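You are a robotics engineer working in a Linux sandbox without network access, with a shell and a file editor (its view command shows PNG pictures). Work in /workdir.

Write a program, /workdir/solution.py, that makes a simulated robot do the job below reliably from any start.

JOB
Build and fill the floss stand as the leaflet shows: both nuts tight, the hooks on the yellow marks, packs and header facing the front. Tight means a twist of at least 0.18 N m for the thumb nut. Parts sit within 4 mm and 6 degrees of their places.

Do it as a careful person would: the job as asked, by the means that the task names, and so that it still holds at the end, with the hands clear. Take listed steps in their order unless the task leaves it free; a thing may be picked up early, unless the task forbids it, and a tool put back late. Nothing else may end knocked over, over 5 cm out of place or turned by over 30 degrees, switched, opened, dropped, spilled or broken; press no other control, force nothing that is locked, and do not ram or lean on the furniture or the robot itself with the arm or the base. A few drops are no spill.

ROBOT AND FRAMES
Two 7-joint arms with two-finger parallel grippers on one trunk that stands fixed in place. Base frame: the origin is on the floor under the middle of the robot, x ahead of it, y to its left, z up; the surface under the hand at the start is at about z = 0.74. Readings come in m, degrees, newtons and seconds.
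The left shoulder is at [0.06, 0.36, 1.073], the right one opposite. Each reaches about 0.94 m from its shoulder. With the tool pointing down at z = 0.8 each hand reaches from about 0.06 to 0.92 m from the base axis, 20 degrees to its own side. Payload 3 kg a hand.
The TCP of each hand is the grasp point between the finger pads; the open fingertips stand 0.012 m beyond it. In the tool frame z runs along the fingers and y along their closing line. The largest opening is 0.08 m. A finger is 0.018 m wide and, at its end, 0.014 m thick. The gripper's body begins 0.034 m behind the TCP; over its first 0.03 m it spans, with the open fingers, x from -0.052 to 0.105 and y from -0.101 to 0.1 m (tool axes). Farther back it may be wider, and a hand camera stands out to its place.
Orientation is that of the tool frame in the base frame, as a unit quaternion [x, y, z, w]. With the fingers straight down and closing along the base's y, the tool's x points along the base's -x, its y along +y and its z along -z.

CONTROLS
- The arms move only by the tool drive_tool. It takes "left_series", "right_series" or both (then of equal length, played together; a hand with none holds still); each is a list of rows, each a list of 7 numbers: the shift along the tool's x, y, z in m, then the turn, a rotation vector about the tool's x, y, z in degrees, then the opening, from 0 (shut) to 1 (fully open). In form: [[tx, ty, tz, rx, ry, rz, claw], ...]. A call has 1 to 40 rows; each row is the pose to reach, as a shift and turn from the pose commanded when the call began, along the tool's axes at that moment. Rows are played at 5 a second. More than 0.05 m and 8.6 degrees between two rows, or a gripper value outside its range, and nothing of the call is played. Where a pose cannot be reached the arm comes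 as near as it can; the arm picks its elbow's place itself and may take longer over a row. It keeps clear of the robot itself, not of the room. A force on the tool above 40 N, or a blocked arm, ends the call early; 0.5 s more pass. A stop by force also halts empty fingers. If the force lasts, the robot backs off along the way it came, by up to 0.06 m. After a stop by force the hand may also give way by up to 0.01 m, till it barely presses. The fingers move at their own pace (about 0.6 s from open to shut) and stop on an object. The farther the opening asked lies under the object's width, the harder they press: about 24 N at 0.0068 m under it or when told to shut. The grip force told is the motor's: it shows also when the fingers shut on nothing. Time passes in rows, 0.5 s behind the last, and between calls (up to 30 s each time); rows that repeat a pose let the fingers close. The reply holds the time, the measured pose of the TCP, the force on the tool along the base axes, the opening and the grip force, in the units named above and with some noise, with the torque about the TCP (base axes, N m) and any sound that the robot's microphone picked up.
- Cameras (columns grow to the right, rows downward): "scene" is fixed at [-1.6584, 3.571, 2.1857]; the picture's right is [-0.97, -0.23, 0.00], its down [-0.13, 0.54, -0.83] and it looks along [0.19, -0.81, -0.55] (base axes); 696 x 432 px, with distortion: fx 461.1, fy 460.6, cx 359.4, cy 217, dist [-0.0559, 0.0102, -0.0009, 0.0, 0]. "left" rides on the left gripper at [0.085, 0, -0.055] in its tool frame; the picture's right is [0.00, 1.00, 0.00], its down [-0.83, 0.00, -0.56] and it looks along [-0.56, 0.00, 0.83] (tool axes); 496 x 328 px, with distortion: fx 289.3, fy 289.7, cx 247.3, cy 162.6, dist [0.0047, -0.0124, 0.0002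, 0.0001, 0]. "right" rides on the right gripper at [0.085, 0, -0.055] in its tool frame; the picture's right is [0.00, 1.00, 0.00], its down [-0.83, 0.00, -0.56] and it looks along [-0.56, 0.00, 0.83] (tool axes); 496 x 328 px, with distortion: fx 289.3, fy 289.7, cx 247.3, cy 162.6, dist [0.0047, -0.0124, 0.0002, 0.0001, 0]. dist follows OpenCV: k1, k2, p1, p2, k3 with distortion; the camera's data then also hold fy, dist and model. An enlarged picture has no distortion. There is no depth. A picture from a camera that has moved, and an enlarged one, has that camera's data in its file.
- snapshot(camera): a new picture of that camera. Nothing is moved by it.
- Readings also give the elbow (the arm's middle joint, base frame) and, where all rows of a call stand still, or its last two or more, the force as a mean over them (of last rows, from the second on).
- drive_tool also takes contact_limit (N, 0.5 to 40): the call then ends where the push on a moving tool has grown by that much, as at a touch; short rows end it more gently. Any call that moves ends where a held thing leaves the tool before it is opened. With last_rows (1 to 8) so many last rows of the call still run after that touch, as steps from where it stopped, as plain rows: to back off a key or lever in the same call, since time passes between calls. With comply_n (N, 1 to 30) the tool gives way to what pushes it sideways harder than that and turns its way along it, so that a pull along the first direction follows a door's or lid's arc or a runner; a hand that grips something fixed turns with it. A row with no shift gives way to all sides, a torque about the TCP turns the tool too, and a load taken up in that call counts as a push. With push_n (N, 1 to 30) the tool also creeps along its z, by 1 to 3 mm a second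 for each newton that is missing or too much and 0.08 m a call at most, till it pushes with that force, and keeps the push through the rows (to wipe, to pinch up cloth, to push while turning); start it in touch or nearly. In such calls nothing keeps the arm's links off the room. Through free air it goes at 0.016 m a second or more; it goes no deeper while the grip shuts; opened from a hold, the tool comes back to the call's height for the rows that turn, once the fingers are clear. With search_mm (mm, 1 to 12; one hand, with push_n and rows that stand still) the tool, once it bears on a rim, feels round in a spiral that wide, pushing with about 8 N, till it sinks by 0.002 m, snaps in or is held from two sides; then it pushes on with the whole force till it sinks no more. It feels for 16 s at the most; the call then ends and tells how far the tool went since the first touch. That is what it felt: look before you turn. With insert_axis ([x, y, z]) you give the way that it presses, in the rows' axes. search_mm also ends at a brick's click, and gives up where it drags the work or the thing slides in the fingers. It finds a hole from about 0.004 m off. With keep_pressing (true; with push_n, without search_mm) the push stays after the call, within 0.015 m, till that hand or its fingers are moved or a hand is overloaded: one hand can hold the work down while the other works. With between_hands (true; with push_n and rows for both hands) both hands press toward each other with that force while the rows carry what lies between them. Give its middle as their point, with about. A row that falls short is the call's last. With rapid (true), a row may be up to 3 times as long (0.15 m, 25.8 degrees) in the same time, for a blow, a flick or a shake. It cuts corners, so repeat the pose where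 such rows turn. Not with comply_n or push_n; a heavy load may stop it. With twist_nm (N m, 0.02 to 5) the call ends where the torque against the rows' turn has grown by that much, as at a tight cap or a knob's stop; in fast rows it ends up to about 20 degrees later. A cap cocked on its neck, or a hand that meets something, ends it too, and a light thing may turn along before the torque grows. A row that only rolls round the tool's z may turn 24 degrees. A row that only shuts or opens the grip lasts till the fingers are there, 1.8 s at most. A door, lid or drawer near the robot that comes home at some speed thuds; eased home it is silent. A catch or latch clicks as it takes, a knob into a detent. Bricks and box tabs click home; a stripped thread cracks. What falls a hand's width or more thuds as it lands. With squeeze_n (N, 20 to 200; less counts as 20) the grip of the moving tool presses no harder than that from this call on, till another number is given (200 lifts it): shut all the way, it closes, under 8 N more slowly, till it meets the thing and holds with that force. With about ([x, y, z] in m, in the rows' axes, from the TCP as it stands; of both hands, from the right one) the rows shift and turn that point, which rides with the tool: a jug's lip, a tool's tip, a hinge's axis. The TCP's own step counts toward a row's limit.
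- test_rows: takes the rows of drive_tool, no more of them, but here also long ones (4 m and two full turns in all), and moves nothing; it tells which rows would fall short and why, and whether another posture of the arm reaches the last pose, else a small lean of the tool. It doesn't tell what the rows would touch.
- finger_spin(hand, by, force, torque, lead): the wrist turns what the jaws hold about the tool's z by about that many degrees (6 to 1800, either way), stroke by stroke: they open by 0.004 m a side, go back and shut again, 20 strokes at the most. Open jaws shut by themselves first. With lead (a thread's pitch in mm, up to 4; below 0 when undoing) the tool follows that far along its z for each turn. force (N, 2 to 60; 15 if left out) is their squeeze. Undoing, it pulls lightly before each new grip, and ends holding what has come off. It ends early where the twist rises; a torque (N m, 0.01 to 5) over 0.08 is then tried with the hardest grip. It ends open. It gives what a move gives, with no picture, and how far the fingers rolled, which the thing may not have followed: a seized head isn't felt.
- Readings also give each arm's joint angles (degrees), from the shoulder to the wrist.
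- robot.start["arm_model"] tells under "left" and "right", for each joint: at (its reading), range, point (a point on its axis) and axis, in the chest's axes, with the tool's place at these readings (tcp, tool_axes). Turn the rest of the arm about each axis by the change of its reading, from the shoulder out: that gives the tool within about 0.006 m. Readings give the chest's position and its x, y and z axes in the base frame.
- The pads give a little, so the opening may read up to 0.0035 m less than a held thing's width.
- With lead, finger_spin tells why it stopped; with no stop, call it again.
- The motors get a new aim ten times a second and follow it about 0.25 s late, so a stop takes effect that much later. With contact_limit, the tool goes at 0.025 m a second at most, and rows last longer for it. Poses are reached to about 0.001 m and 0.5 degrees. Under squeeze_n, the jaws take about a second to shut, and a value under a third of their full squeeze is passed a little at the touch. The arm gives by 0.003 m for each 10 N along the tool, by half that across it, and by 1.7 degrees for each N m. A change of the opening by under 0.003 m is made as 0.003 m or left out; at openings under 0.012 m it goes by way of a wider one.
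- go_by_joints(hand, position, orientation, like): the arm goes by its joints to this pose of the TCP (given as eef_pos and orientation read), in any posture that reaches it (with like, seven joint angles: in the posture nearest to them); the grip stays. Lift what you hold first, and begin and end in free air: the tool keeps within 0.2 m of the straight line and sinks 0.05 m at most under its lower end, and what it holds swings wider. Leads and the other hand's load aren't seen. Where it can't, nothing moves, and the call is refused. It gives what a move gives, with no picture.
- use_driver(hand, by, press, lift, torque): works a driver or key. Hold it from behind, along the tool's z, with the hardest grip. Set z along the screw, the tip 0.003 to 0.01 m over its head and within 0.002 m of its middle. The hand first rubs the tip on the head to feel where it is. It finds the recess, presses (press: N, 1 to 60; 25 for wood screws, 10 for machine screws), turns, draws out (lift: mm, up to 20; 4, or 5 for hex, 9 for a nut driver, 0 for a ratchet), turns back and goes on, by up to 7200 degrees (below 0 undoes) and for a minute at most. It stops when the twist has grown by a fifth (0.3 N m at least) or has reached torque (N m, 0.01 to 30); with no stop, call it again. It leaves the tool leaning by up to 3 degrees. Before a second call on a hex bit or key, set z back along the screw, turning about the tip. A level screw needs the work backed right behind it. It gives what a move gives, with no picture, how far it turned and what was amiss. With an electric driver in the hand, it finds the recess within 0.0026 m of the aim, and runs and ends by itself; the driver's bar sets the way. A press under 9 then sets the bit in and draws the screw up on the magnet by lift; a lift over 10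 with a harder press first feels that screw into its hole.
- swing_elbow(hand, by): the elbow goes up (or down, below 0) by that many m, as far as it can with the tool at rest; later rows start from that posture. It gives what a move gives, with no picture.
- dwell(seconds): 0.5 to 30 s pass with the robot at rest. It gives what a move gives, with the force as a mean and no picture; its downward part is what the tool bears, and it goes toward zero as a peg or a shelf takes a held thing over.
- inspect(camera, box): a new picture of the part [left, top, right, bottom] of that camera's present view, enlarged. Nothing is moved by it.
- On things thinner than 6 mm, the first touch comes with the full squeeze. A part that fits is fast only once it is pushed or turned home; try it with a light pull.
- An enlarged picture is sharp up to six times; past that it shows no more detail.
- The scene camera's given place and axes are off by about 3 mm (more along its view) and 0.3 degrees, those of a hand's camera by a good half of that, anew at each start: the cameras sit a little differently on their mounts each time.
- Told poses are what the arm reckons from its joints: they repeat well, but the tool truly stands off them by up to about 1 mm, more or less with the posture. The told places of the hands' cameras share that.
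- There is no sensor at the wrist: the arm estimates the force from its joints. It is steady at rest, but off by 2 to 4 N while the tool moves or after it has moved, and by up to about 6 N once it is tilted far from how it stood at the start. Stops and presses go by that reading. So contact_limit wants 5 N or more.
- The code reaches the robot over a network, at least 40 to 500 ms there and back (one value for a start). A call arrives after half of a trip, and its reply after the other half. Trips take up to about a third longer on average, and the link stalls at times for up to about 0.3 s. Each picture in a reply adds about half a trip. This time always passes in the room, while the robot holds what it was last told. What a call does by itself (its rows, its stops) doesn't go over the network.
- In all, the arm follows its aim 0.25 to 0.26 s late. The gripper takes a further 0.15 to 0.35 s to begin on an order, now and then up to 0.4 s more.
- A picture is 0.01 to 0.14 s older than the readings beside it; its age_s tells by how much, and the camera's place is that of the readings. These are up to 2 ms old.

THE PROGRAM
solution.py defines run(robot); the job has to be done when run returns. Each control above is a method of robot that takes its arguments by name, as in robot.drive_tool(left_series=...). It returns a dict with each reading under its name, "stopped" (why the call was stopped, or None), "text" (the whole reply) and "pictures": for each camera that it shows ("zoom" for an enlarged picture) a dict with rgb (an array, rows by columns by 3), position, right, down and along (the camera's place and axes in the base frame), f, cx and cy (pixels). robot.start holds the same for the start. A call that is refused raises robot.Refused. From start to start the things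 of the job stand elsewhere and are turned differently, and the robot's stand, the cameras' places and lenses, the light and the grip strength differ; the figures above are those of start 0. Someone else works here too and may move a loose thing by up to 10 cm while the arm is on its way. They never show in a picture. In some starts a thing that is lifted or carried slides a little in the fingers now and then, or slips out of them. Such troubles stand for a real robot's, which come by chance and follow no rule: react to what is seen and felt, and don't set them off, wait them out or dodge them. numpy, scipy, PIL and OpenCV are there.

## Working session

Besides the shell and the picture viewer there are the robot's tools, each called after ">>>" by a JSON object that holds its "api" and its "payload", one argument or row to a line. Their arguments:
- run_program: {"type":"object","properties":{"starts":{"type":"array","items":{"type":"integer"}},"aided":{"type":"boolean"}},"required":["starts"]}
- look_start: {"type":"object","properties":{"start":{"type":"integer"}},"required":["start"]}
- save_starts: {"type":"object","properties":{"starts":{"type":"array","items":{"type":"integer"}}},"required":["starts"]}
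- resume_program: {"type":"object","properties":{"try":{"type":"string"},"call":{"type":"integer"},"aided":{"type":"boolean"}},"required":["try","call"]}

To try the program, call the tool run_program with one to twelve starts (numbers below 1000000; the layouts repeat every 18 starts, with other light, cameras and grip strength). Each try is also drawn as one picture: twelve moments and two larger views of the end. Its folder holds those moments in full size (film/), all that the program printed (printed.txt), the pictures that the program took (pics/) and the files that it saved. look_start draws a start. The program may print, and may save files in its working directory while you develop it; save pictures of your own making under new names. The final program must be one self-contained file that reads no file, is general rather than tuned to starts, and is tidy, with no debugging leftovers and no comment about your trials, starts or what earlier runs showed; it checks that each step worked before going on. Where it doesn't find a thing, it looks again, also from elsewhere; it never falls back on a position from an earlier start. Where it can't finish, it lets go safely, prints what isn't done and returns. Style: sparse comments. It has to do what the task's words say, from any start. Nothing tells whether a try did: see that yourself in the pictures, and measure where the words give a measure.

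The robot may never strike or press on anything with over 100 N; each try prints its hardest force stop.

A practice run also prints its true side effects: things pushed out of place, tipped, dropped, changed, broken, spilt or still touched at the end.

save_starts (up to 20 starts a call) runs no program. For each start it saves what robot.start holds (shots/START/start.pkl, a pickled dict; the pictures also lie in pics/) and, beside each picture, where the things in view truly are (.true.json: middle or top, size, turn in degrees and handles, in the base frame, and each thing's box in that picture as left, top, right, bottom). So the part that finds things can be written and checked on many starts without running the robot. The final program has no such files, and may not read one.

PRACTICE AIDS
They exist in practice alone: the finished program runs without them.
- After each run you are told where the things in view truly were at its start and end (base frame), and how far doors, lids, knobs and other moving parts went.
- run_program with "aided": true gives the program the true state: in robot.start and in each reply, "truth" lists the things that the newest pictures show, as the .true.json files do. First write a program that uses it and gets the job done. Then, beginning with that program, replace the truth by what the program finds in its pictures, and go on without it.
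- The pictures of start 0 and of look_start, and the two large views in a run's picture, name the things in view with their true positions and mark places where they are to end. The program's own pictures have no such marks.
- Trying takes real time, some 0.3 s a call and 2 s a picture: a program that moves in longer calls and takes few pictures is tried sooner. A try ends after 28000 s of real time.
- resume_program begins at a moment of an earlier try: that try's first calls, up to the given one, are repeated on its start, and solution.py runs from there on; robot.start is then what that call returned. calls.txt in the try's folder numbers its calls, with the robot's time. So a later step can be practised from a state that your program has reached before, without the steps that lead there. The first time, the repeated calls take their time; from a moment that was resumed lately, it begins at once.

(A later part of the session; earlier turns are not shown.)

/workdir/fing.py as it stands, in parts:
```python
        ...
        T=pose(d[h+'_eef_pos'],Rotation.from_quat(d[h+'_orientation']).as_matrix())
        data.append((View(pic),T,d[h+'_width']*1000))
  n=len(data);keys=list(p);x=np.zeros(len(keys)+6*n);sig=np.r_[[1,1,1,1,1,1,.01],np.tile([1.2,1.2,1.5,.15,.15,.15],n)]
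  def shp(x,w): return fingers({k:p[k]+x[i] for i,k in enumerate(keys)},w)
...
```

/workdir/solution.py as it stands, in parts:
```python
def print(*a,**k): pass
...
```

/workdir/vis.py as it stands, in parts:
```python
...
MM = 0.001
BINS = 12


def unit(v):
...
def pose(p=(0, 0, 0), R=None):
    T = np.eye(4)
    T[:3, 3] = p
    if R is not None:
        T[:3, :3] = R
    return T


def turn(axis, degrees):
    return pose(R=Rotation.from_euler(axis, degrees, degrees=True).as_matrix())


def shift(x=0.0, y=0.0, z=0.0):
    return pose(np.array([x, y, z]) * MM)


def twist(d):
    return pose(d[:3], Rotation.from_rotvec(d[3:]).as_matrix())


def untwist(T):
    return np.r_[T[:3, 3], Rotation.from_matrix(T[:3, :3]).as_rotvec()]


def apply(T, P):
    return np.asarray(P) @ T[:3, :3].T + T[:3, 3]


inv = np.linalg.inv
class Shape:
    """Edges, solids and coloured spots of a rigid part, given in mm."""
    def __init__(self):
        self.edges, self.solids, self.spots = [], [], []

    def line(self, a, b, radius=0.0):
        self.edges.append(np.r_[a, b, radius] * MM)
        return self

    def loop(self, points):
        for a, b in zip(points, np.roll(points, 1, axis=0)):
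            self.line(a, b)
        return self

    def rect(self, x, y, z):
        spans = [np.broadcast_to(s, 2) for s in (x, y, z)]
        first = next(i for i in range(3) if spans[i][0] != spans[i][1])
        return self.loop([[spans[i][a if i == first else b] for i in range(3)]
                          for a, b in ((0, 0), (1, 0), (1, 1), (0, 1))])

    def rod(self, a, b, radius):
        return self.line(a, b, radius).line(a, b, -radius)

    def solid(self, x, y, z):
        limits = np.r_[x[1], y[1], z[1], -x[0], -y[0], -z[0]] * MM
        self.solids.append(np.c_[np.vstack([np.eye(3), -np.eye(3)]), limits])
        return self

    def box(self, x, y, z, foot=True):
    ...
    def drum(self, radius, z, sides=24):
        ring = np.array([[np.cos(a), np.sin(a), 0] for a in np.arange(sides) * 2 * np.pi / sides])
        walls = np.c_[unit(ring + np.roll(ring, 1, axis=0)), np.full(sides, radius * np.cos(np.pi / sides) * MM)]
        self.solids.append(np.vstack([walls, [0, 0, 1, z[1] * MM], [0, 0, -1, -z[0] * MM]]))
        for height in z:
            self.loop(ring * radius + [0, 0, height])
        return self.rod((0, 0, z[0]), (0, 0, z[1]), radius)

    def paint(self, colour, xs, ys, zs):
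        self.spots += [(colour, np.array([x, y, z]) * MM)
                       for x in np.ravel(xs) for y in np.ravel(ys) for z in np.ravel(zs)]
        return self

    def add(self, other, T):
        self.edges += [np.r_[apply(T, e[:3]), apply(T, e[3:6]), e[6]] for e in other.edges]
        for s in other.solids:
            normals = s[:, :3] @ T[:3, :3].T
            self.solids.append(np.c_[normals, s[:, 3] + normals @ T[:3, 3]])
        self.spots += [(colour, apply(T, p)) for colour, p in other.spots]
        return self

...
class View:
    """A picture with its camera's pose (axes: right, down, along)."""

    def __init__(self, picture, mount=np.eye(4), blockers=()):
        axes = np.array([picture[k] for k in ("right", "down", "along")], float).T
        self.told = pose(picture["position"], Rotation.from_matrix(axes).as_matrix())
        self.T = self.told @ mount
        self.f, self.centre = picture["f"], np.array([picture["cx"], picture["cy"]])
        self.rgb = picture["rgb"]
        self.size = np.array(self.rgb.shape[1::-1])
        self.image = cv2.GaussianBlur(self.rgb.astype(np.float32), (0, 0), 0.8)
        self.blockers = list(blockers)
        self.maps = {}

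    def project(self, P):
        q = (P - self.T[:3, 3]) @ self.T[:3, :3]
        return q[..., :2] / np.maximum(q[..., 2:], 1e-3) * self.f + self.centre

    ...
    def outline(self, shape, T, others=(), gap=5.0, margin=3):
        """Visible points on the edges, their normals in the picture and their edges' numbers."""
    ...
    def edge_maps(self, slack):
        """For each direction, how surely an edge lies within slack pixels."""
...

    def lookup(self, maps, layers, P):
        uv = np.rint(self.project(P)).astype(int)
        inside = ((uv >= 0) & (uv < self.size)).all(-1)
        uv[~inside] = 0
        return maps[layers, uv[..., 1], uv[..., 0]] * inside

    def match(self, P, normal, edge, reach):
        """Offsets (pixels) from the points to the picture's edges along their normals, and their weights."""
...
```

View /workdir/v/a.png

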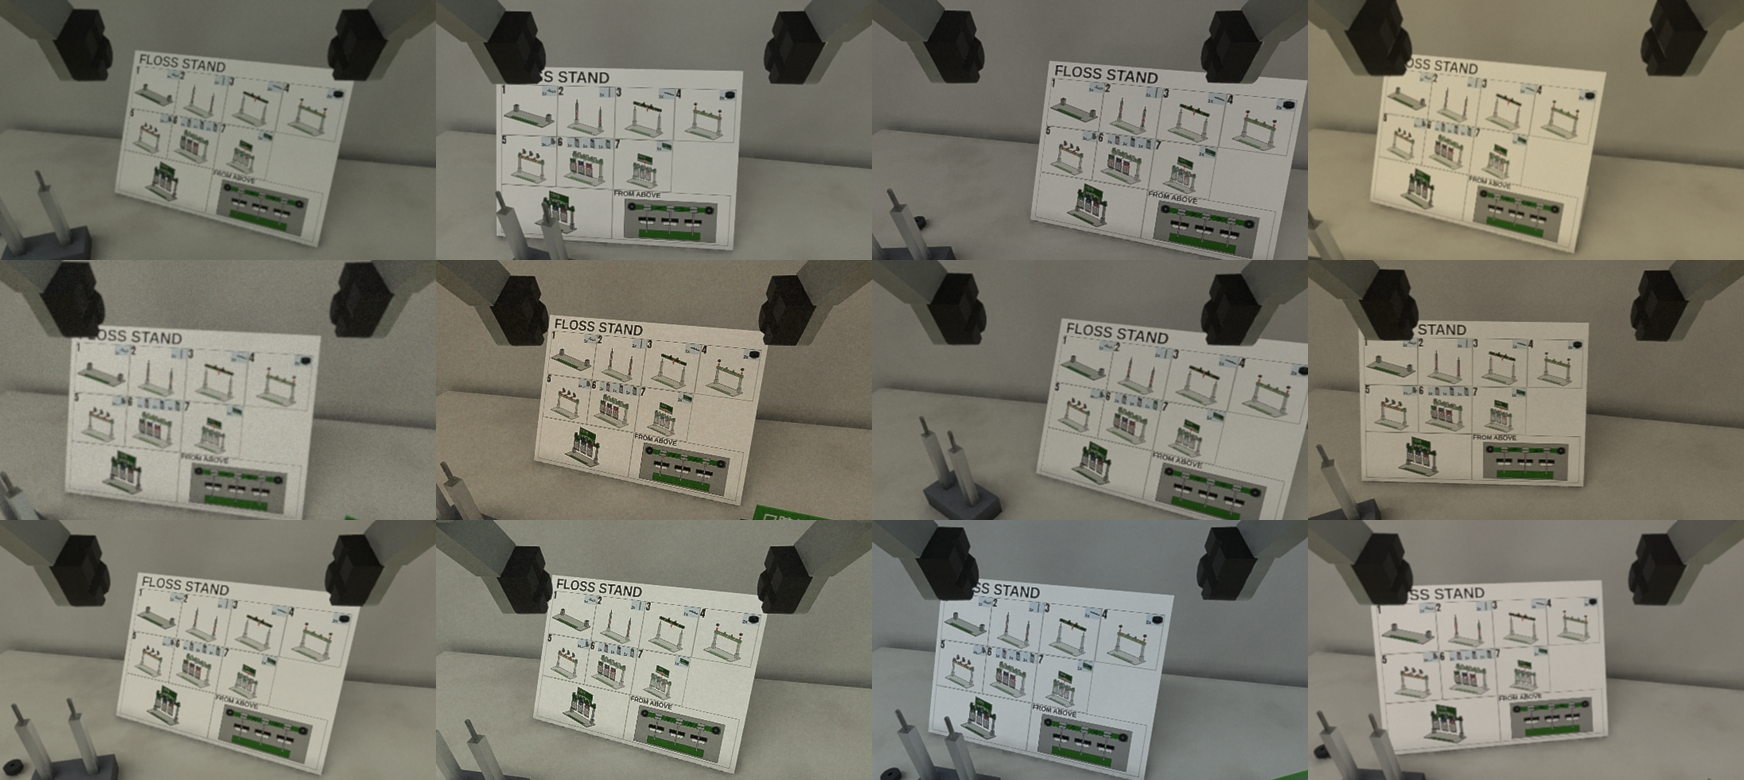

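```bash
cd /workdir; python - <<'EOF'
import pickle,glob,cv2,numpy as np
fs=sorted(glob.glob('runs/00[78]*/data.pkl'))[:12]
c=[(192,146),(587-436,166),(1110-872,158),(1435-1308,138),(148,430-260),(612-436,408-260),(1131-872,425-260),(1441-1308,412-260),(178,660-520),(610-436,668-520),(1000-872,676-520),(1454-1308,675-520)]
ims=[]
for f,(x,y) in zip(fs,c):
    a=pickle.load(open(f,'rb'))['leaf']['pictures']['zoom']['rgb'][::-1,::-1,::-1][:260,30:466][y-18:y+18,x-18:x+18].astype(float)
    a=a/np.percentile(a,80,axis=(0,1))*220;m=a.mean(2,keepdims=True);a=m+(a-m)*2.5
    ims.append(cv2.resize(a.clip(0,255).astype(np.uint8),(124,124),interpolation=cv2.INTER_CUBIC))
b=cv2.imread('runs/004_start1/L22.png');b=cv2.resize((255*(b/255.)**.7).astype(np.uint8)[120:],None,fx=3,fy=3,interpolation=cv2.INTER_CUBIC)
cv2.imwrite('v/a.png',np.vstack([np.hstack(ims),b]))
EOF
python - <<'EOF'
s=open('/workdir/vis.py').read()
old=s[s.index('    def __init__(self, picture, mount'):s.index('        self.f, self.centre')]
s=s.replace(old,'''    def __init__(self, picture, T, blockers=()):
        self.T = T
''')
s=s.replace('''    def lookup(self, maps''','''    def colour_maps(self):
        """How well each pixel fits each of COLOURS, after balancing on the grey table."""
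        if "colour" not in self.maps:
            pixels = self.image[::4, ::4].reshape(-1, 3)
            grey = np.ptp(pixels, axis=1) < 0.35 * pixels.max(1)
            r, g, b = np.moveaxis(self.image / np.median(pixels[grey], axis=0) + 0.03, 2, 0)
            top = np.maximum(np.maximum(r, g), b)
            tint = 1 - np.minimum(np.minimum(r, g), b) / top
            margins = dict(dark=np.minimum(0.62 - top, 0.4 - tint), pale=np.minimum(top - 0.66, 0.3 - tint),
                           green=1 - np.maximum(r, b) / g - 0.14, yellow=np.minimum(1 - b / g - 0.3, r / g - 0.9),
                           pink=np.minimum(1 - g / r - 0.2, b / g - 0.9), blue=1 - r / b - 0.3)
            self.maps["colour"] = np.array([np.clip(0.5 + margins[c] / 0.16, 0, 1) for c in COLOURS], np.float32)
        return self.maps["colour"]

    def lookup(self, maps''')
s=s.replace("BINS = 12\n","BINS = 12\nCOLOURS = (\"dark\", \"pale\", \"green\", \"yellow\", \"pink\", \"blue\")\n")
s+='''

def direction_bins(normal):
    return np.rint(np.arctan2(normal[:, 1], normal[:, 0]) / np.pi * BINS).astype(int) % BINS


def thinned(count, most):
    return np.unique(np.linspace(0, count - 1, min(count, most)).astype(int))


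def jacobian(view, P, normal, frame):
    """Pixels that each point moves along its normal for a small twist of the frame."""
    axes = frame[:3, :3].T
    moves = np.concatenate([np.broadcast_to(axes[:, None], (3, *P.shape)),
                            np.cross(axes[:, None], P - frame[:3, 3])])
    return ((view.project(P + 1e-5 * moves) - view.project(P)) * normal).sum(2).T / 1e-5


def explore(shape, T, views, sigma, frame, others):
    """The twist of the frame that best lays the outline on the pictures' edges, by random search."""
    sets = []
    for view in views:
        P, normal, _ = view.outline(shape, T, others)
        if len(P) >= 5:
            keep = thinned(len(P), 160)
            P, normal = P[keep], normal[keep]
            spread = np.linalg.norm(jacobian(view, P, normal, frame) * sigma, axis=1).mean()
            sets.append((view, apply(inv(frame), P), direction_bins(normal), spread))
    if not sets:
        return np.zeros(6)
    random = np.random.default_rng(0)
    best, scale = np.zeros((1, 6)), 1.3
    while True:
        tries = np.vstack([best, best[random.integers(len(best), size=1500)] + random.normal(size=(1500, 6)) * scale])
        d = tries * sigma
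        R = frame[:3, :3] @ Rotation.from_rotvec(d[:, 3:]).as_matrix()
        origin = apply(frame, d[:, :3])
        score = -0.004 * (tries ** 2).sum(1)
        for view, local, bins, spread in sets:
            P = local @ R.transpose(0, 2, 1) + origin[:, None]
            maps = view.edge_maps(np.clip(0.2 * spread * scale, 1, 8))
            score += view.lookup(maps, bins, P).sum(1) / sum(len(s[1]) for s in sets)
        best = tries[np.argsort(-score)[:40]]
        if scale * max(s[3] for s in sets) < 2:
            return best[0] * sigma
        scale *= 0.5


def fit(shape, T, views, sigma, frame=None, others=(), wide=True):
    """Pose near T that the pictures show, and the least share of edges found in a picture.

    sigma is the doubt in T: mm along and degrees about the axes of frame (the part's own if None)."""
    frame = T if frame is None else frame
    sigma = np.maximum(sigma, 1e-4) * np.r_[[MM] * 3, [np.pi / 180] * 3]
    d = explore(shape, T, views, sigma, frame, others) if wide else np.zeros(6)
    rest = inv(frame) @ T
    shares = []
    for reach in (4, 3, 2, 2):
        here = frame @ twist(d)
        rows, shares = [], []
        for view in views:
            P, normal, edge = view.outline(shape, here @ rest, others, gap=3.0)
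            if len(P) >= 8:
                offset, weight = view.match(P, normal, edge, reach)
                J = jacobian(view, P, normal, pose(here[:3, 3], frame[:3, :3]))
                rows.append(np.c_[J, offset, weight])
                shares.append(np.mean((np.abs(offset) < 1.3) * np.minimum(1.25 * weight, 1)))
        if not rows:
            return T, 0.0
        rows = np.vstack(rows)
        J, offset, weight = rows[:, :6], rows[:, 6], rows[:, 7]
        step = np.zeros(6)
        for _ in range(6):
            w = weight / (1 + ((J @ step - offset) / (0.35 * reach)) ** 2) ** 2 / 1.5 ** 2
            step = np.linalg.solve(J.T @ (J * w[:, None]) + np.diag(sigma ** -2), J.T @ (w * offset) - d / sigma ** 2)
        d = d + step
    return frame @ twist(d) @ rest, min(shares)


def search(shape, view, height, xs, ys, yaws, count=1):
    """Best upright poses of a shape within ranges of x and y, with their scores."""
    grid = np.array(np.meshgrid(np.arange(*xs, 4 * MM), np.arange(*ys, 4 * MM), [0.0])).reshape(3, -1).T
    middle = grid.mean(0)
    layers = np.array([COLOURS.index(colour) for colour, _ in shape.spots])
    spots = np.array([p for _, p in shape.spots])
    colours, edges = view.colour_maps(), view.edge_maps(2)
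    found = []
    for yaw in yaws:
        T = pose(middle + [0, 0, height]) @ turn("z", yaw)
        hits = view.lookup(colours, layers, apply(T, spots) + (grid - middle)[:, None])
        tint = np.exp(np.mean([np.log(hits[:, layers == k].mean(1) + 0.02) for k in set(layers)], axis=0))
        for k in np.argsort(-tint)[:count * 40]:
            found.append((tint[k], pose(grid[k] - middle) @ T))
    scored = []
    for tint, T in sorted(found, key=lambda f: -f[0])[:300]:
        P, normal, _ = view.outline(shape, T, gap=4.0)
        if len(P) > 5:
            scored.append((tint * view.lookup(edges, direction_bins(normal), P).mean() ** 0.5, T))
    best = []
    for score, T in sorted(scored, key=lambda s: -s[0]):
        if len(best) < count and all(np.linalg.norm(T[:3, 3] - B[:3, 3]) > 25 * MM for _, B in best):
            best.append((score, T))
    return best
'''
open('/workdir/vis.py','w').write(s)
EOF
cat > parts.py <<'EOF'


# The parts, in mm. In place on the stand, x runs to the back, y to the left and z up.

def both(half, middle=0.0):
    return (middle - half, middle + half)


def base_shape():
    s = Shape().box((-105, 25), both(150), (0, 7.8)).rect((-99, -73.5), both(100.2), 7.8)
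    for y in both(125):
        s.box(both(12), both(12, y), (7.8, 48)).rect(both(7.8), both(7.8, y), 48)
    s.paint("green", (-96, -76), np.linspace(-95, 95, 7), 8)
    return s.paint("pale", (-65, -30), np.linspace(-130, 130, 5), 8).paint("pale", -86, (-110, 110), 8)


def post_shape(foot=0):
    s = Shape().box(both(7.5), both(7.5), (foot, 140))
    return s.rod((0, 0, 140), (0, 0, 169.5), 2.93).solid(both(2.5), both(2.5), (140, 171))


def bar_shape():
    s = Shape().box(both(8), both(140), (0, 20))
    for y in both(125):
        s.rect(both(3.6), both(3.6, y), 20)
    for y in (-75, 0, 75):
        s.rect(both(8), y - 12, (0, 20)).rect(both(8), y + 12, (0, 20)).paint("yellow", (-4, 4), (y - 7, y + 7), 20)
    for y in both(37.5):
        s.box((-4.8, -2.9), both(6, y), (20, 38), False).box((2.9, 4.8), both(6, y), (20, 38), False)
    return s.paint("green", (-4, 4), (-135, -112, -95, -55, -20, 20, 55, 95, 112, 135), 20)


def nut_shape(spun=False):
    s = Shape().drum(13.8, (5, 16)) if spun else Shape().drum(14, (5, 16), 12)
    s.loop([[3.4 * np.cos(a), 3.4 * np.sin(a), 16] for a in np.arange(8) * np.pi / 4])
    return s.paint("dark", (-7, 0, 7), (-7, 0, 7), 14).paint("pale", (-28, 0, 28), (-24, 24), 10).paint("pale", (-28, 28), 0, 10)


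def hook_shape():
    s = Shape().box((-10.5, -7.5), both(12), (2, 25), False).box((-10.5, 10.5), both(12), (0, 2), False)
    for sign in (-1, 1):
        s.solid(sorted((8.5 * sign, 10.5 * sign)), both(12), (-20, 0.5)).rect(10.5 * sign, both(12), (-20, 2))
        for y in both(12):
            s.line((8.5 * sign, y, 0), (8.5 * sign, y, -16))
    s.rod((-14, 0, WIRE_Z), WIRE_BEND, 2).rod(WIRE_BEND, WIRE_TIP, 2)
    return s.line(WIRE_TIP - [0.5, 1.5, 0], WIRE_TIP - [0.5, -1.5, 0])


def pack_shape(colour):
    s = Shape().solid(both(0.5), both(28), (0, 112)).rect(0, both(28), (0, 112)).rect(0, both(8), (96, 104))
    s.solid((-14.5, 0), both(22), (19, 70))
    return s.paint(colour, 0, (-22, -14, 14, 22), (96, 102, 108)).paint(colour, -13, (-12, 12), (32, 58))


def header_shape():
    s = Shape().box(both(1.25), both(90), (0, 80))
    return s.paint("green", -1, np.linspace(-85, 85, 7), (36, 75))


def holder_shape(x, y, height):
    s = Shape().box(x, both(y), (0, height))
    s.paint("dark", x[0], np.linspace(5 - y, y - 5, 7), height / 2).paint("dark", x[0] + 5, (5 - y, y - 5), height)
    return s.paint("pale", x[0] - 10, np.linspace(-y, y, 5), 0).paint("pale", x[0] + 15, both(y + 14), 0)


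def finger_shape(width):
    """The edges of the pads that the hand's own camera sees well, and the solids of the hand."""
    s = Shape().solid(both(20), both(101), (-110, -34))
    for sign in (-1, 1):
        def y(depth):
            return sign * (width / 2 / MM + depth)
        s.line((8.95, y(9.32), -3.8), (8.95, y(9.32), 9)).line((-7.5, y(8.37), -4.83), (8, y(8.37), -4.83))
        s.line((-8.55, y(1), -4.83), (-8.55, y(7), -4.83)).line((8.95, y(1), -4.83), (8.95, y(7), -4.83))
        s.line((6.65, y(1), 12), (6.65, y(8), 12)).line((-8.55, y(0), -4.3), (-8.55, y(0), 0.5))
        s.solid(both(10), sorted((y(-0.3), y(15))), (-6.5, 12.5)).solid(both(12), sorted((y(7), y(26))), (-34, -6))
    return s


WIRE_Z = -12.0
WIRE_BEND, WIRE_TIP = np.array([-74.5, 0, WIRE_Z]), np.array([-86.7, 0, -7.5])
BASE, POST, BAR, HOOK, HEADER = base_shape(), post_shape(), bar_shape(), hook_shape(), header_shape()
NUT, SPUN_NUT = nut_shape(), nut_shape(spun=True)
PACK_COLOURS = ("green", "blue", "pink")  # from left to right, as on the leaflet
PACKS = {colour: pack_shape(colour) for colour in PACK_COLOURS}

POST_BLOCK = holder_shape(both(30), 60, 36).paint("dark", (-20, 20), (-52, 0, 52), 36)
HOOK_HOLDER = holder_shape((-42, 18), 95, 12).box(both(7.5), both(90), (12, 40)).paint("dark", 0, (-84, -31, 31, 84), 38)
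PACK_HOLDER = holder_shape(both(30), 117.5, 20)
HEADER_HOLDER = holder_shape(both(25), 102.5, 20)
POST_SEATS = [shift(0, y, 6) for y in (-33, 33)]
HOOK_SEATS = [shift(0, y, 40.6) @ turn("y", -4) for y in (-62, 0, 62)]
PACK_SEATS = [shift(0, y, 4) @ turn("y", -1) for y in (-80, 0, 80)]
HEADER_SEAT = shift(0, 0, 4)
EOF
cat > t_find.py <<'EOF'
import pickle,glob,time,sys
exec(open('vis.py').read()+open('parts.py').read())
np.set_printoptions(precision=2,suppress=True,linewidth=200)
a=np.arctan2(85,125)
MOUNT=pose((.085,0,-.055),np.array([[0,1,0],[-np.cos(a),0,-np.sin(a)],[-np.sin(a),0,np.cos(a)]]).T)
def tool(r,h): return pose(r[h+'_eef_pos'],Rotation.from_quat(r[h+'_orientation']).as_matrix())
def load(f):
    d=pickle.load(open(f,'rb'));M={};
    for h in ('left','right'):
        vs=[View(d[h+k]['pictures']['zoom'],MOUNT) for k in ('_f0','_f1')]
        s=finger_shape(d[h+'_f0'][h+'_width']);s.solids=[]
        T,q=fit(s,np.eye(4),vs,(1.3,1.3,2.2,.15,.15,.15),frame=MOUNT)
        M[h]=inv(T)@MOUNT
        if __name__=='__main__':print(h,untwist(inv(MOUNT)@M[h])*[1e3,1e3,1e3,57.3,57.3,57.3],round(q,2),end=' ')
    def view(n,h):
        r=d[n];return View(r['pictures']['zoom'],tool(r,h)@M[h],[(finger_shape(r[h+'_width']),tool(r,h))])
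    truth={}
    for src in [d['start']]+[d[k]['truth'] for k in d if k!='start']:
        for t in src: truth.setdefault(t['name'],{})[tuple(np.round(t['centre'],2))]=t
    return view,truth
if __name__=='__main__':
  for f in sorted(glob.glob('runs/00[78]*/data.pkl')):
    print(f[9:16],end=' ');view,truth=load(f);print()
    L,R,Mi=view('left_over','left'),view('right_over','right'),view('mid','right')
    Y=np.arange(-48,49,4)
    out=''
    for name,s,v,xs,ys,yaws,n,off in [('stand base',BASE,Mi,(.66,.87),(-.1,.1),np.arange(-20,21,2),1,-40),('cross bar',BAR,Mi,(.5,.72),(-.22,.2),np.arange(-30,31,2),1,0),('post block',POST_BLOCK,L,(.7,1.02),(0,.42),Y,1,0),('hook holder',HOOK_HOLDER,L,(.52,.85),(.15,.47),Y,1,-12),('thumb nut',NUT,L,(.55,1.05),(.1,.56),[0],2,0),('pack holder',PACK_HOLDER,R,(.52,.86),(-.47,-.17),Y,1,0),('header holder',Shape().add(HEADER_HOLDER,np.eye(4)).add(HEADER,HEADER_SEAT),R,(.66,1.02),(-.47,-.07),Y,1,0)]:
        t0=time.time();res=search(s,v,.74,xs,ys,yaws,n+1)
        for sc,T in res[:n]:
            T,q=fit(s,T,[v],(3,3,0,0,0,3))
            c=apply(T,[off*MM,0,0]);ts=list(truth.get(name,{}).values())
            e=min([(np.linalg.norm(c[:2]-t['centre'][:2])*1000,np.degrees(np.arctan2(T[1,0],T[0,0]))-90-t['yaw']) for t in ts],default=(-1,0))
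            out+=f'{name[:4]} {sc:.2f}/{res[n][0] if len(res)>n else 0:.2f} q{q:.2f} e{e[0]:.0f},{e[1] if n==1 else 0:.0f}| '
    print('  ',out)
EOF
time python t_find.py
```

```text
start20 Traceback (most recent call last):
  File "/workdir/t_find.py", line 23, in <module>
    print(f[9:16],end=' ');view,truth=load(f);print()
                                      ~~~~^^^
  File "/workdir/t_find.py", line 11, in load
    s=finger_shape(d[h+'_f0'][h+'_width']);s.solids=[]
                   ~~~~~~~~~~^^^^^^^^^^^^
KeyError: 'left_width'

real	0m0.370s
user	0m0.501s
sys	0m0.039s
```

View /workdir/v/a.png

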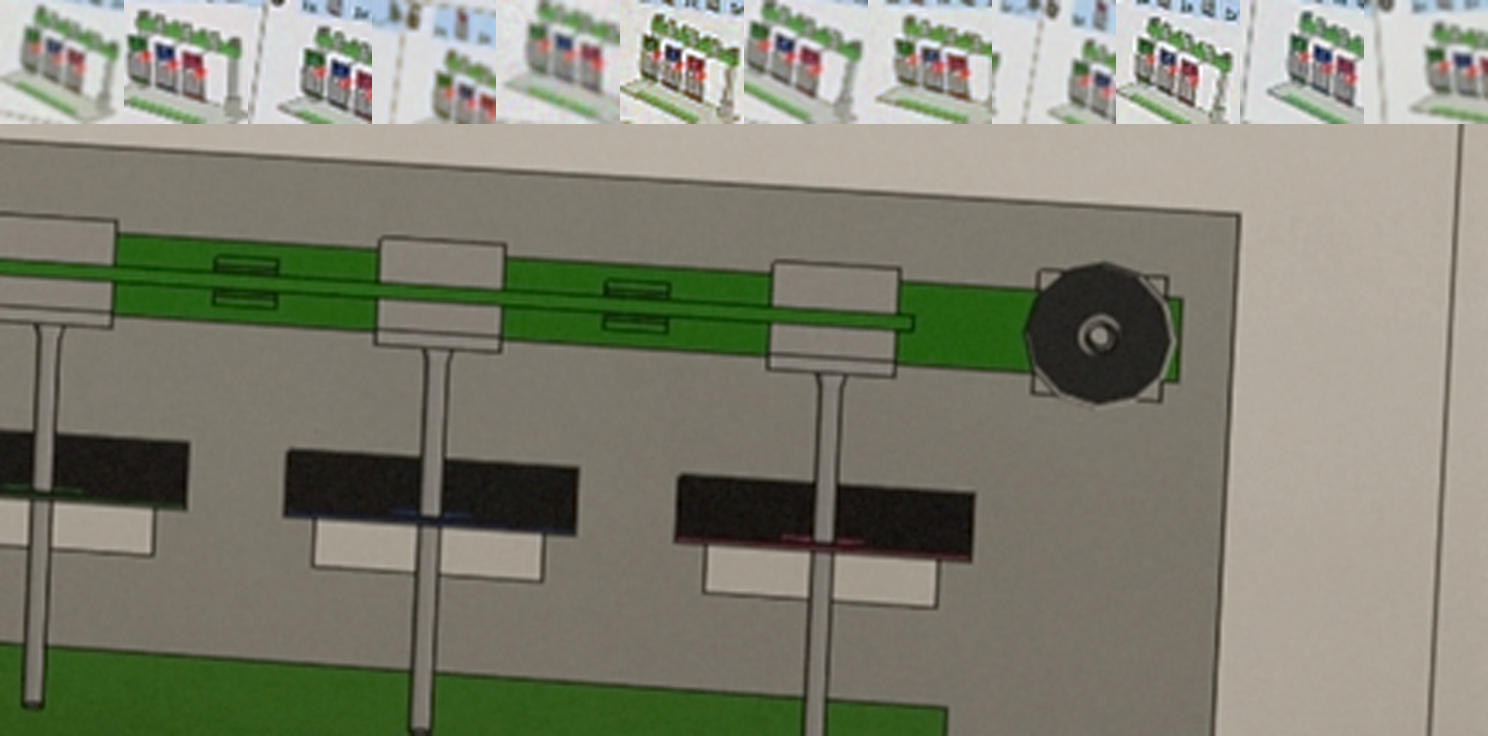

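```bash
cd /workdir
python - <<'EOF'
s=open('fing.py').read()
s=s.replace("data.append((View(pic),T,d[h+'_width']*1000))","a=np.arctan2(85,125);MOUNT=pose((.085,0,-.055),np.array([[0,1,0],[-np.cos(a),0,-np.sin(a)],[-np.sin(a),0,np.cos(a)]]).T);v=View(pic,MOUNT);v.told=MOUNT;data.append((v,np.eye(4),d[h+'_width']*1000))").replace("[1.2,1.2,1.5,","[1.,1.,2,")
s=s[:s.index('  ims=[]')]
open('fing.py','w').write(s)
s=open('t_find.py').read()
s=s.replace("def tool(r,h): return pose(r[h+'_eef_pos'],Rotation.from_quat(r[h+'_orientation']).as_matrix())","def tool(r,h):\n    p=r['pictures']['zoom'];return pose(p['position'],Rotation.from_matrix(np.array([p['right'],p['down'],p['along']]).T).as_matrix())@inv(MOUNT)")
s=s.replace("d[h+'_f0'][h+'_width']","0.0799").replace("r[h+'_width']","0.08")
open('t_find.py','w').write(s)
EOF
python fing.py | tail -10; time python t_find.py
```

```text
0.11360565572977066 {'x': np.float64(8.97), 'xb': np.float64(8.53), 't': np.float64(9.32), 't2': np.float64(8.38), 'z0': np.float64(-5.48), 'xt': np.float64(5.91), 'i': np.float64(0.0)}
0.10925935953855515 {'x': np.float64(8.97), 'xb': np.float64(8.53), 't': np.float64(9.33), 't2': np.float64(8.37), 'z0': np.float64(-5.48), 'xt': np.float64(5.89), 'i': np.float64(0.0)}
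[[-0.86 -0.67 -1.93  0.11 -0.06 -0.03]
 [ 2.26 -0.76  0.52 -0.    0.15  0.06]
 [-0.19 -0.6   0.48  0.11  0.11  0.19]
 [-0.64 -0.66  3.13  0.07 -0.03  0.04]
 [-0.36 -0.61  2.08  0.02  0.04  0.07]
 [-1.08 -0.81 -0.04 -0.01  0.07  0.17]
 [ 0.03  0.65  1.41  0.03  0.04 -0.11]
 [ 1.    0.62  0.   -0.09  0.09 -0.03]] [-0.03 -0.06  0.34  0.01  0.02  0.02] [0.92 0.98 2.35 0.08 0.06 0.11] [-0.29 -0.43  0.97  0.04  0.04  0.02] [ 0.23  0.3  -0.29 -0.03  0.01  0.02]
start20 left [ 1.17 -0.75  1.5  -0.01 -0.    0.04] 0.9 right [ 0.48 -1.36  0.97  0.05  0.06  0.02] 0.99 
   stan 0.81/0.64 q0.82 e1,0| cros 0.79/0.49 q0.92 e1,0| post 0.75/0.51 q0.97 e-1,0| hook 0.78/0.54 q0.91 e4,-0| thum 0.87/0.64 q1.00 e5,0| thum 0.87/0.64 q0.75 e13,0| pack 0.77/0.67 q0.96 e1,-0| head 0.87/0.64 q1.00 e1,-0| 
start18 left [-0.76 -0.51 -0.88 -0.02 -0.    0.13] 0.98 right [-0.03 -0.01  2.66 -0.07  0.06  0.01] 0.98 
   stan 0.78/0.63 q0.74 e2,-0| cros 0.81/0.49 q0.93 e1,-0| post 0.79/0.49 q1.00 e4,-1| hook 0.76/0.56 q0.86 e1,-1| thum 0.90/0.66 q0.85 e5,0| thum 0.89/0.66 q1.00 e5,0| pack 0.81/0.68 q1.00 e1,0| head 0.86/0.63 q1.00 e3,0| 
start19 left [ 1.38 -0.28 -2.26 -0.04 -0.02 -0.15] 0.97 right [ 0.62 -0.41  1.93  0.    0.07 -0.  ] 0.99 
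   stan 0.83/0.66 q0.93 e3,0| cros 0.83/0.49 q0.98 e1,-0| post 0.78/0.39 q0.96 e-1,0| hook 0.78/0.56 q0.93 e3,0| thum 0.88/0.68 q0.60 e7,0| thum 0.85/0.68 q0.55 e8,0| pack 0.85/0.62 q0.94 e2,0| head 0.86/0.65 q0.98 e3,0| 
start21 left [-1.1  -1.2   0.38  0.05 -0.05  0.14] 1.0 right [-0.14 -1.05  7.56  0.04  0.02 -0.05] 0.94 
   stan 0.81/0.66 q0.72 e4,-0| cros 0.80/0.48 q0.98 e3,0| post 0.83/0.70 q1.00 e4,0| hook 0.81/0.58 q0.93 e3,-0| thum 0.89/0.68 q0.90 e6,0| thum 0.88/0.68 q0.60 e13,0| pack 0.80/0.65 q0.97 e3,0| head 0.86/0.62 q0.99 e-1,0| 
start22 left [ 0.75  0.64 -2.1  -0.1  -0.02  0.08] 0.99 right [-0.49 -1.15  5.68  0.01  0.02 -0.04] 0.98 
   stan 0.77/0.62 q0.76 e3,0| cros 0.78/0.47 q0.90 e3,0| post 0.82/0.56 q1.00 e5,1| hook 0.81/0.56 q0.96 e4,-0| thum 0.89/0.65 q0.60 e10,0| thum 0.89/0.65 q0.80 e7,0| pack 0.76/0.60 q0.93 e3,0| head 0.82/0.59 q0.99 e-1,0| 
start23 left [ 1.4  -0.79  2.89 -0.02 -0.05 -0.04] 0.94 right [-0.5  -0.62 -1.27 -0.07  0.08  0.05] 0.95 
   stan 0.82/0.65 q0.94 e4,0| cros 0.79/0.47 q0.97 e3,-0| post 0.76/0.64 q1.00 e3,-1| hook 0.75/0.55 q0.94 e3,-0| thum 0.87/0.67 q0.65 e9,0| thum 0.87/0.67 q0.91 e3,0| pack 0.80/0.58 q0.99 e3,0| head 0.84/0.62 q1.00 e-1,0| 
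start24 left [ 1.45  0.59  1.34  0.07 -0.07 -0.15] 0.95 right [ 1.04 -0.03  1.03 -0.04  0.01 -0.1 ] 0.95 
   stan 0.80/0.62 q0.81 e4,-0| cros 0.80/0.48 q0.94 e2,-1| post 0.80/0.43 q1.00 e-1,0| hook 0.77/0.59 q0.89 e2,-0| thum 0.90/0.67 q0.90 e3,0| thum 0.88/0.67 q0.70 e7,0| pack 0.79/0.64 q0.96 e1,-1| head 0.84/0.61 q0.99 e3,0| 
start25 left [-0.19 -1.02 -3.24 -0.04 -0.1  -0.16] 0.91 right [-0.78 -1.8  -0.37  0.05 -0.04 -0.12] 0.97 
   stan 0.79/0.62 q0.83 e4,-0| cros 0.81/0.51 q0.96 e2,-0| post 0.75/0.71 q0.94 e5,-1| hook 0.73/0.57 q0.91 e3,-0| thum 0.90/0.61 q0.90 e4,0| thum 0.89/0.61 q0.85 e9,0| pack 0.77/0.68 q0.99 e1,-0| head 0.88/0.63 q0.99 e3,0| 
start26 left [-1.93  1.4  -0.57 -0.04 -0.08  0.04] 0.89 right [-0.49  0.3   1.04 -0.07  0.05  0.08] 0.95 
   stan 0.81/0.65 q0.81 e1,-0| cros 0.81/0.49 q0.93 e1,0| post 0.73/0.46 q0.94 e6,-0| hook 0.76/0.56 q0.88 e2,-0| thum 0.87/0.62 q0.55 e10,0| thum 0.86/0.62 q0.55 e10,0| pack 0.77/0.68 q0.78 e3,-1| head 0.87/0.64 q1.00 e2,0| 
start27 left [ 2.5  -1.2   1.11  0.08  0.02 -0.03] 0.86 right [ 0.02  1.61 -4.09 -0.06  0.05  0.03] 0.97 
   stan 0.82/0.65 q0.96 e1,-0| cros 0.82/0.49 q0.95 e1,-0| post 0.80/0.45 q1.00 e3,-0| hook 0.73/0.55 q0.84 e2,-0| thum 0.89/0.68 q0.90 e5,0| thum 0.88/0.68 q0.68 e7,0| pack 0.83/0.60 q0.99 e1,-0| head 0.84/0.60 q1.00 e-1,0| 
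start28 left [ 1.68 -0.48  3.09  0.17  0.04 -0.04] 0.91 right [-1.07 -0.98  2.57  0.13  0.02  0.04] 0.93 
   stan 0.84/0.67 q0.87 e1,-0| cros 0.80/0.48 q0.96 e0,0| post 0.79/0.41 q1.00 e3,-1| hook 0.74/0.56 q0.93 e1,-0| thum 0.88/0.67 q0.70 e6,0| thum 0.88/0.67 q0.95 e3,0| pack 0.83/0.62 q0.93 e1,-0| head 0.88/0.62 q1.00 e2,-0| 
start29 left [-1.43 -0.5   1.35 -0.03 -0.04  0.09] 0.99 right [-2.16  0.09  1.23 -0.01 -0.05 -0.05] 0.98 
   stan 0.81/0.66 q0.78 e5,-0| cros 0.80/0.49 q0.95 e4,0| post 0.79/0.49 q0.98 e-1,0| hook 0.77/0.54 q0.91 e3,-0| thum 0.88/0.62 q0.65 e9,0| thum 0.88/0.62 q0.85 e8,0| pack 0.79/0.63 q0.88 e2,-1| head 0.86/0.61 q1.00 e5,-0| 
start30 left [-0.33 -0.94  2.32 -0.   -0.12 -0.2 ] 0.98 right [ 2.28 -0.62  2.49 -0.02  0.23  0.23] 0.97 
   stan 0.82/0.65 q0.88 e5,-0| cros 0.82/0.48 q0.98 e3,0| post 0.76/0.31 q1.00 e6,-1| hook 0.70/0.55 q0.77 e2,0| thum 0.87/0.67 q0.85 e5,0| thum 0.85/0.67 q0.65 e7,0| pack 0.80/0.61 q0.97 e4,0| head 0.80/0.57 q0.97 e5,0| 
real	0m51.154s
user	0m49.987s
sys	0m1.356s
```

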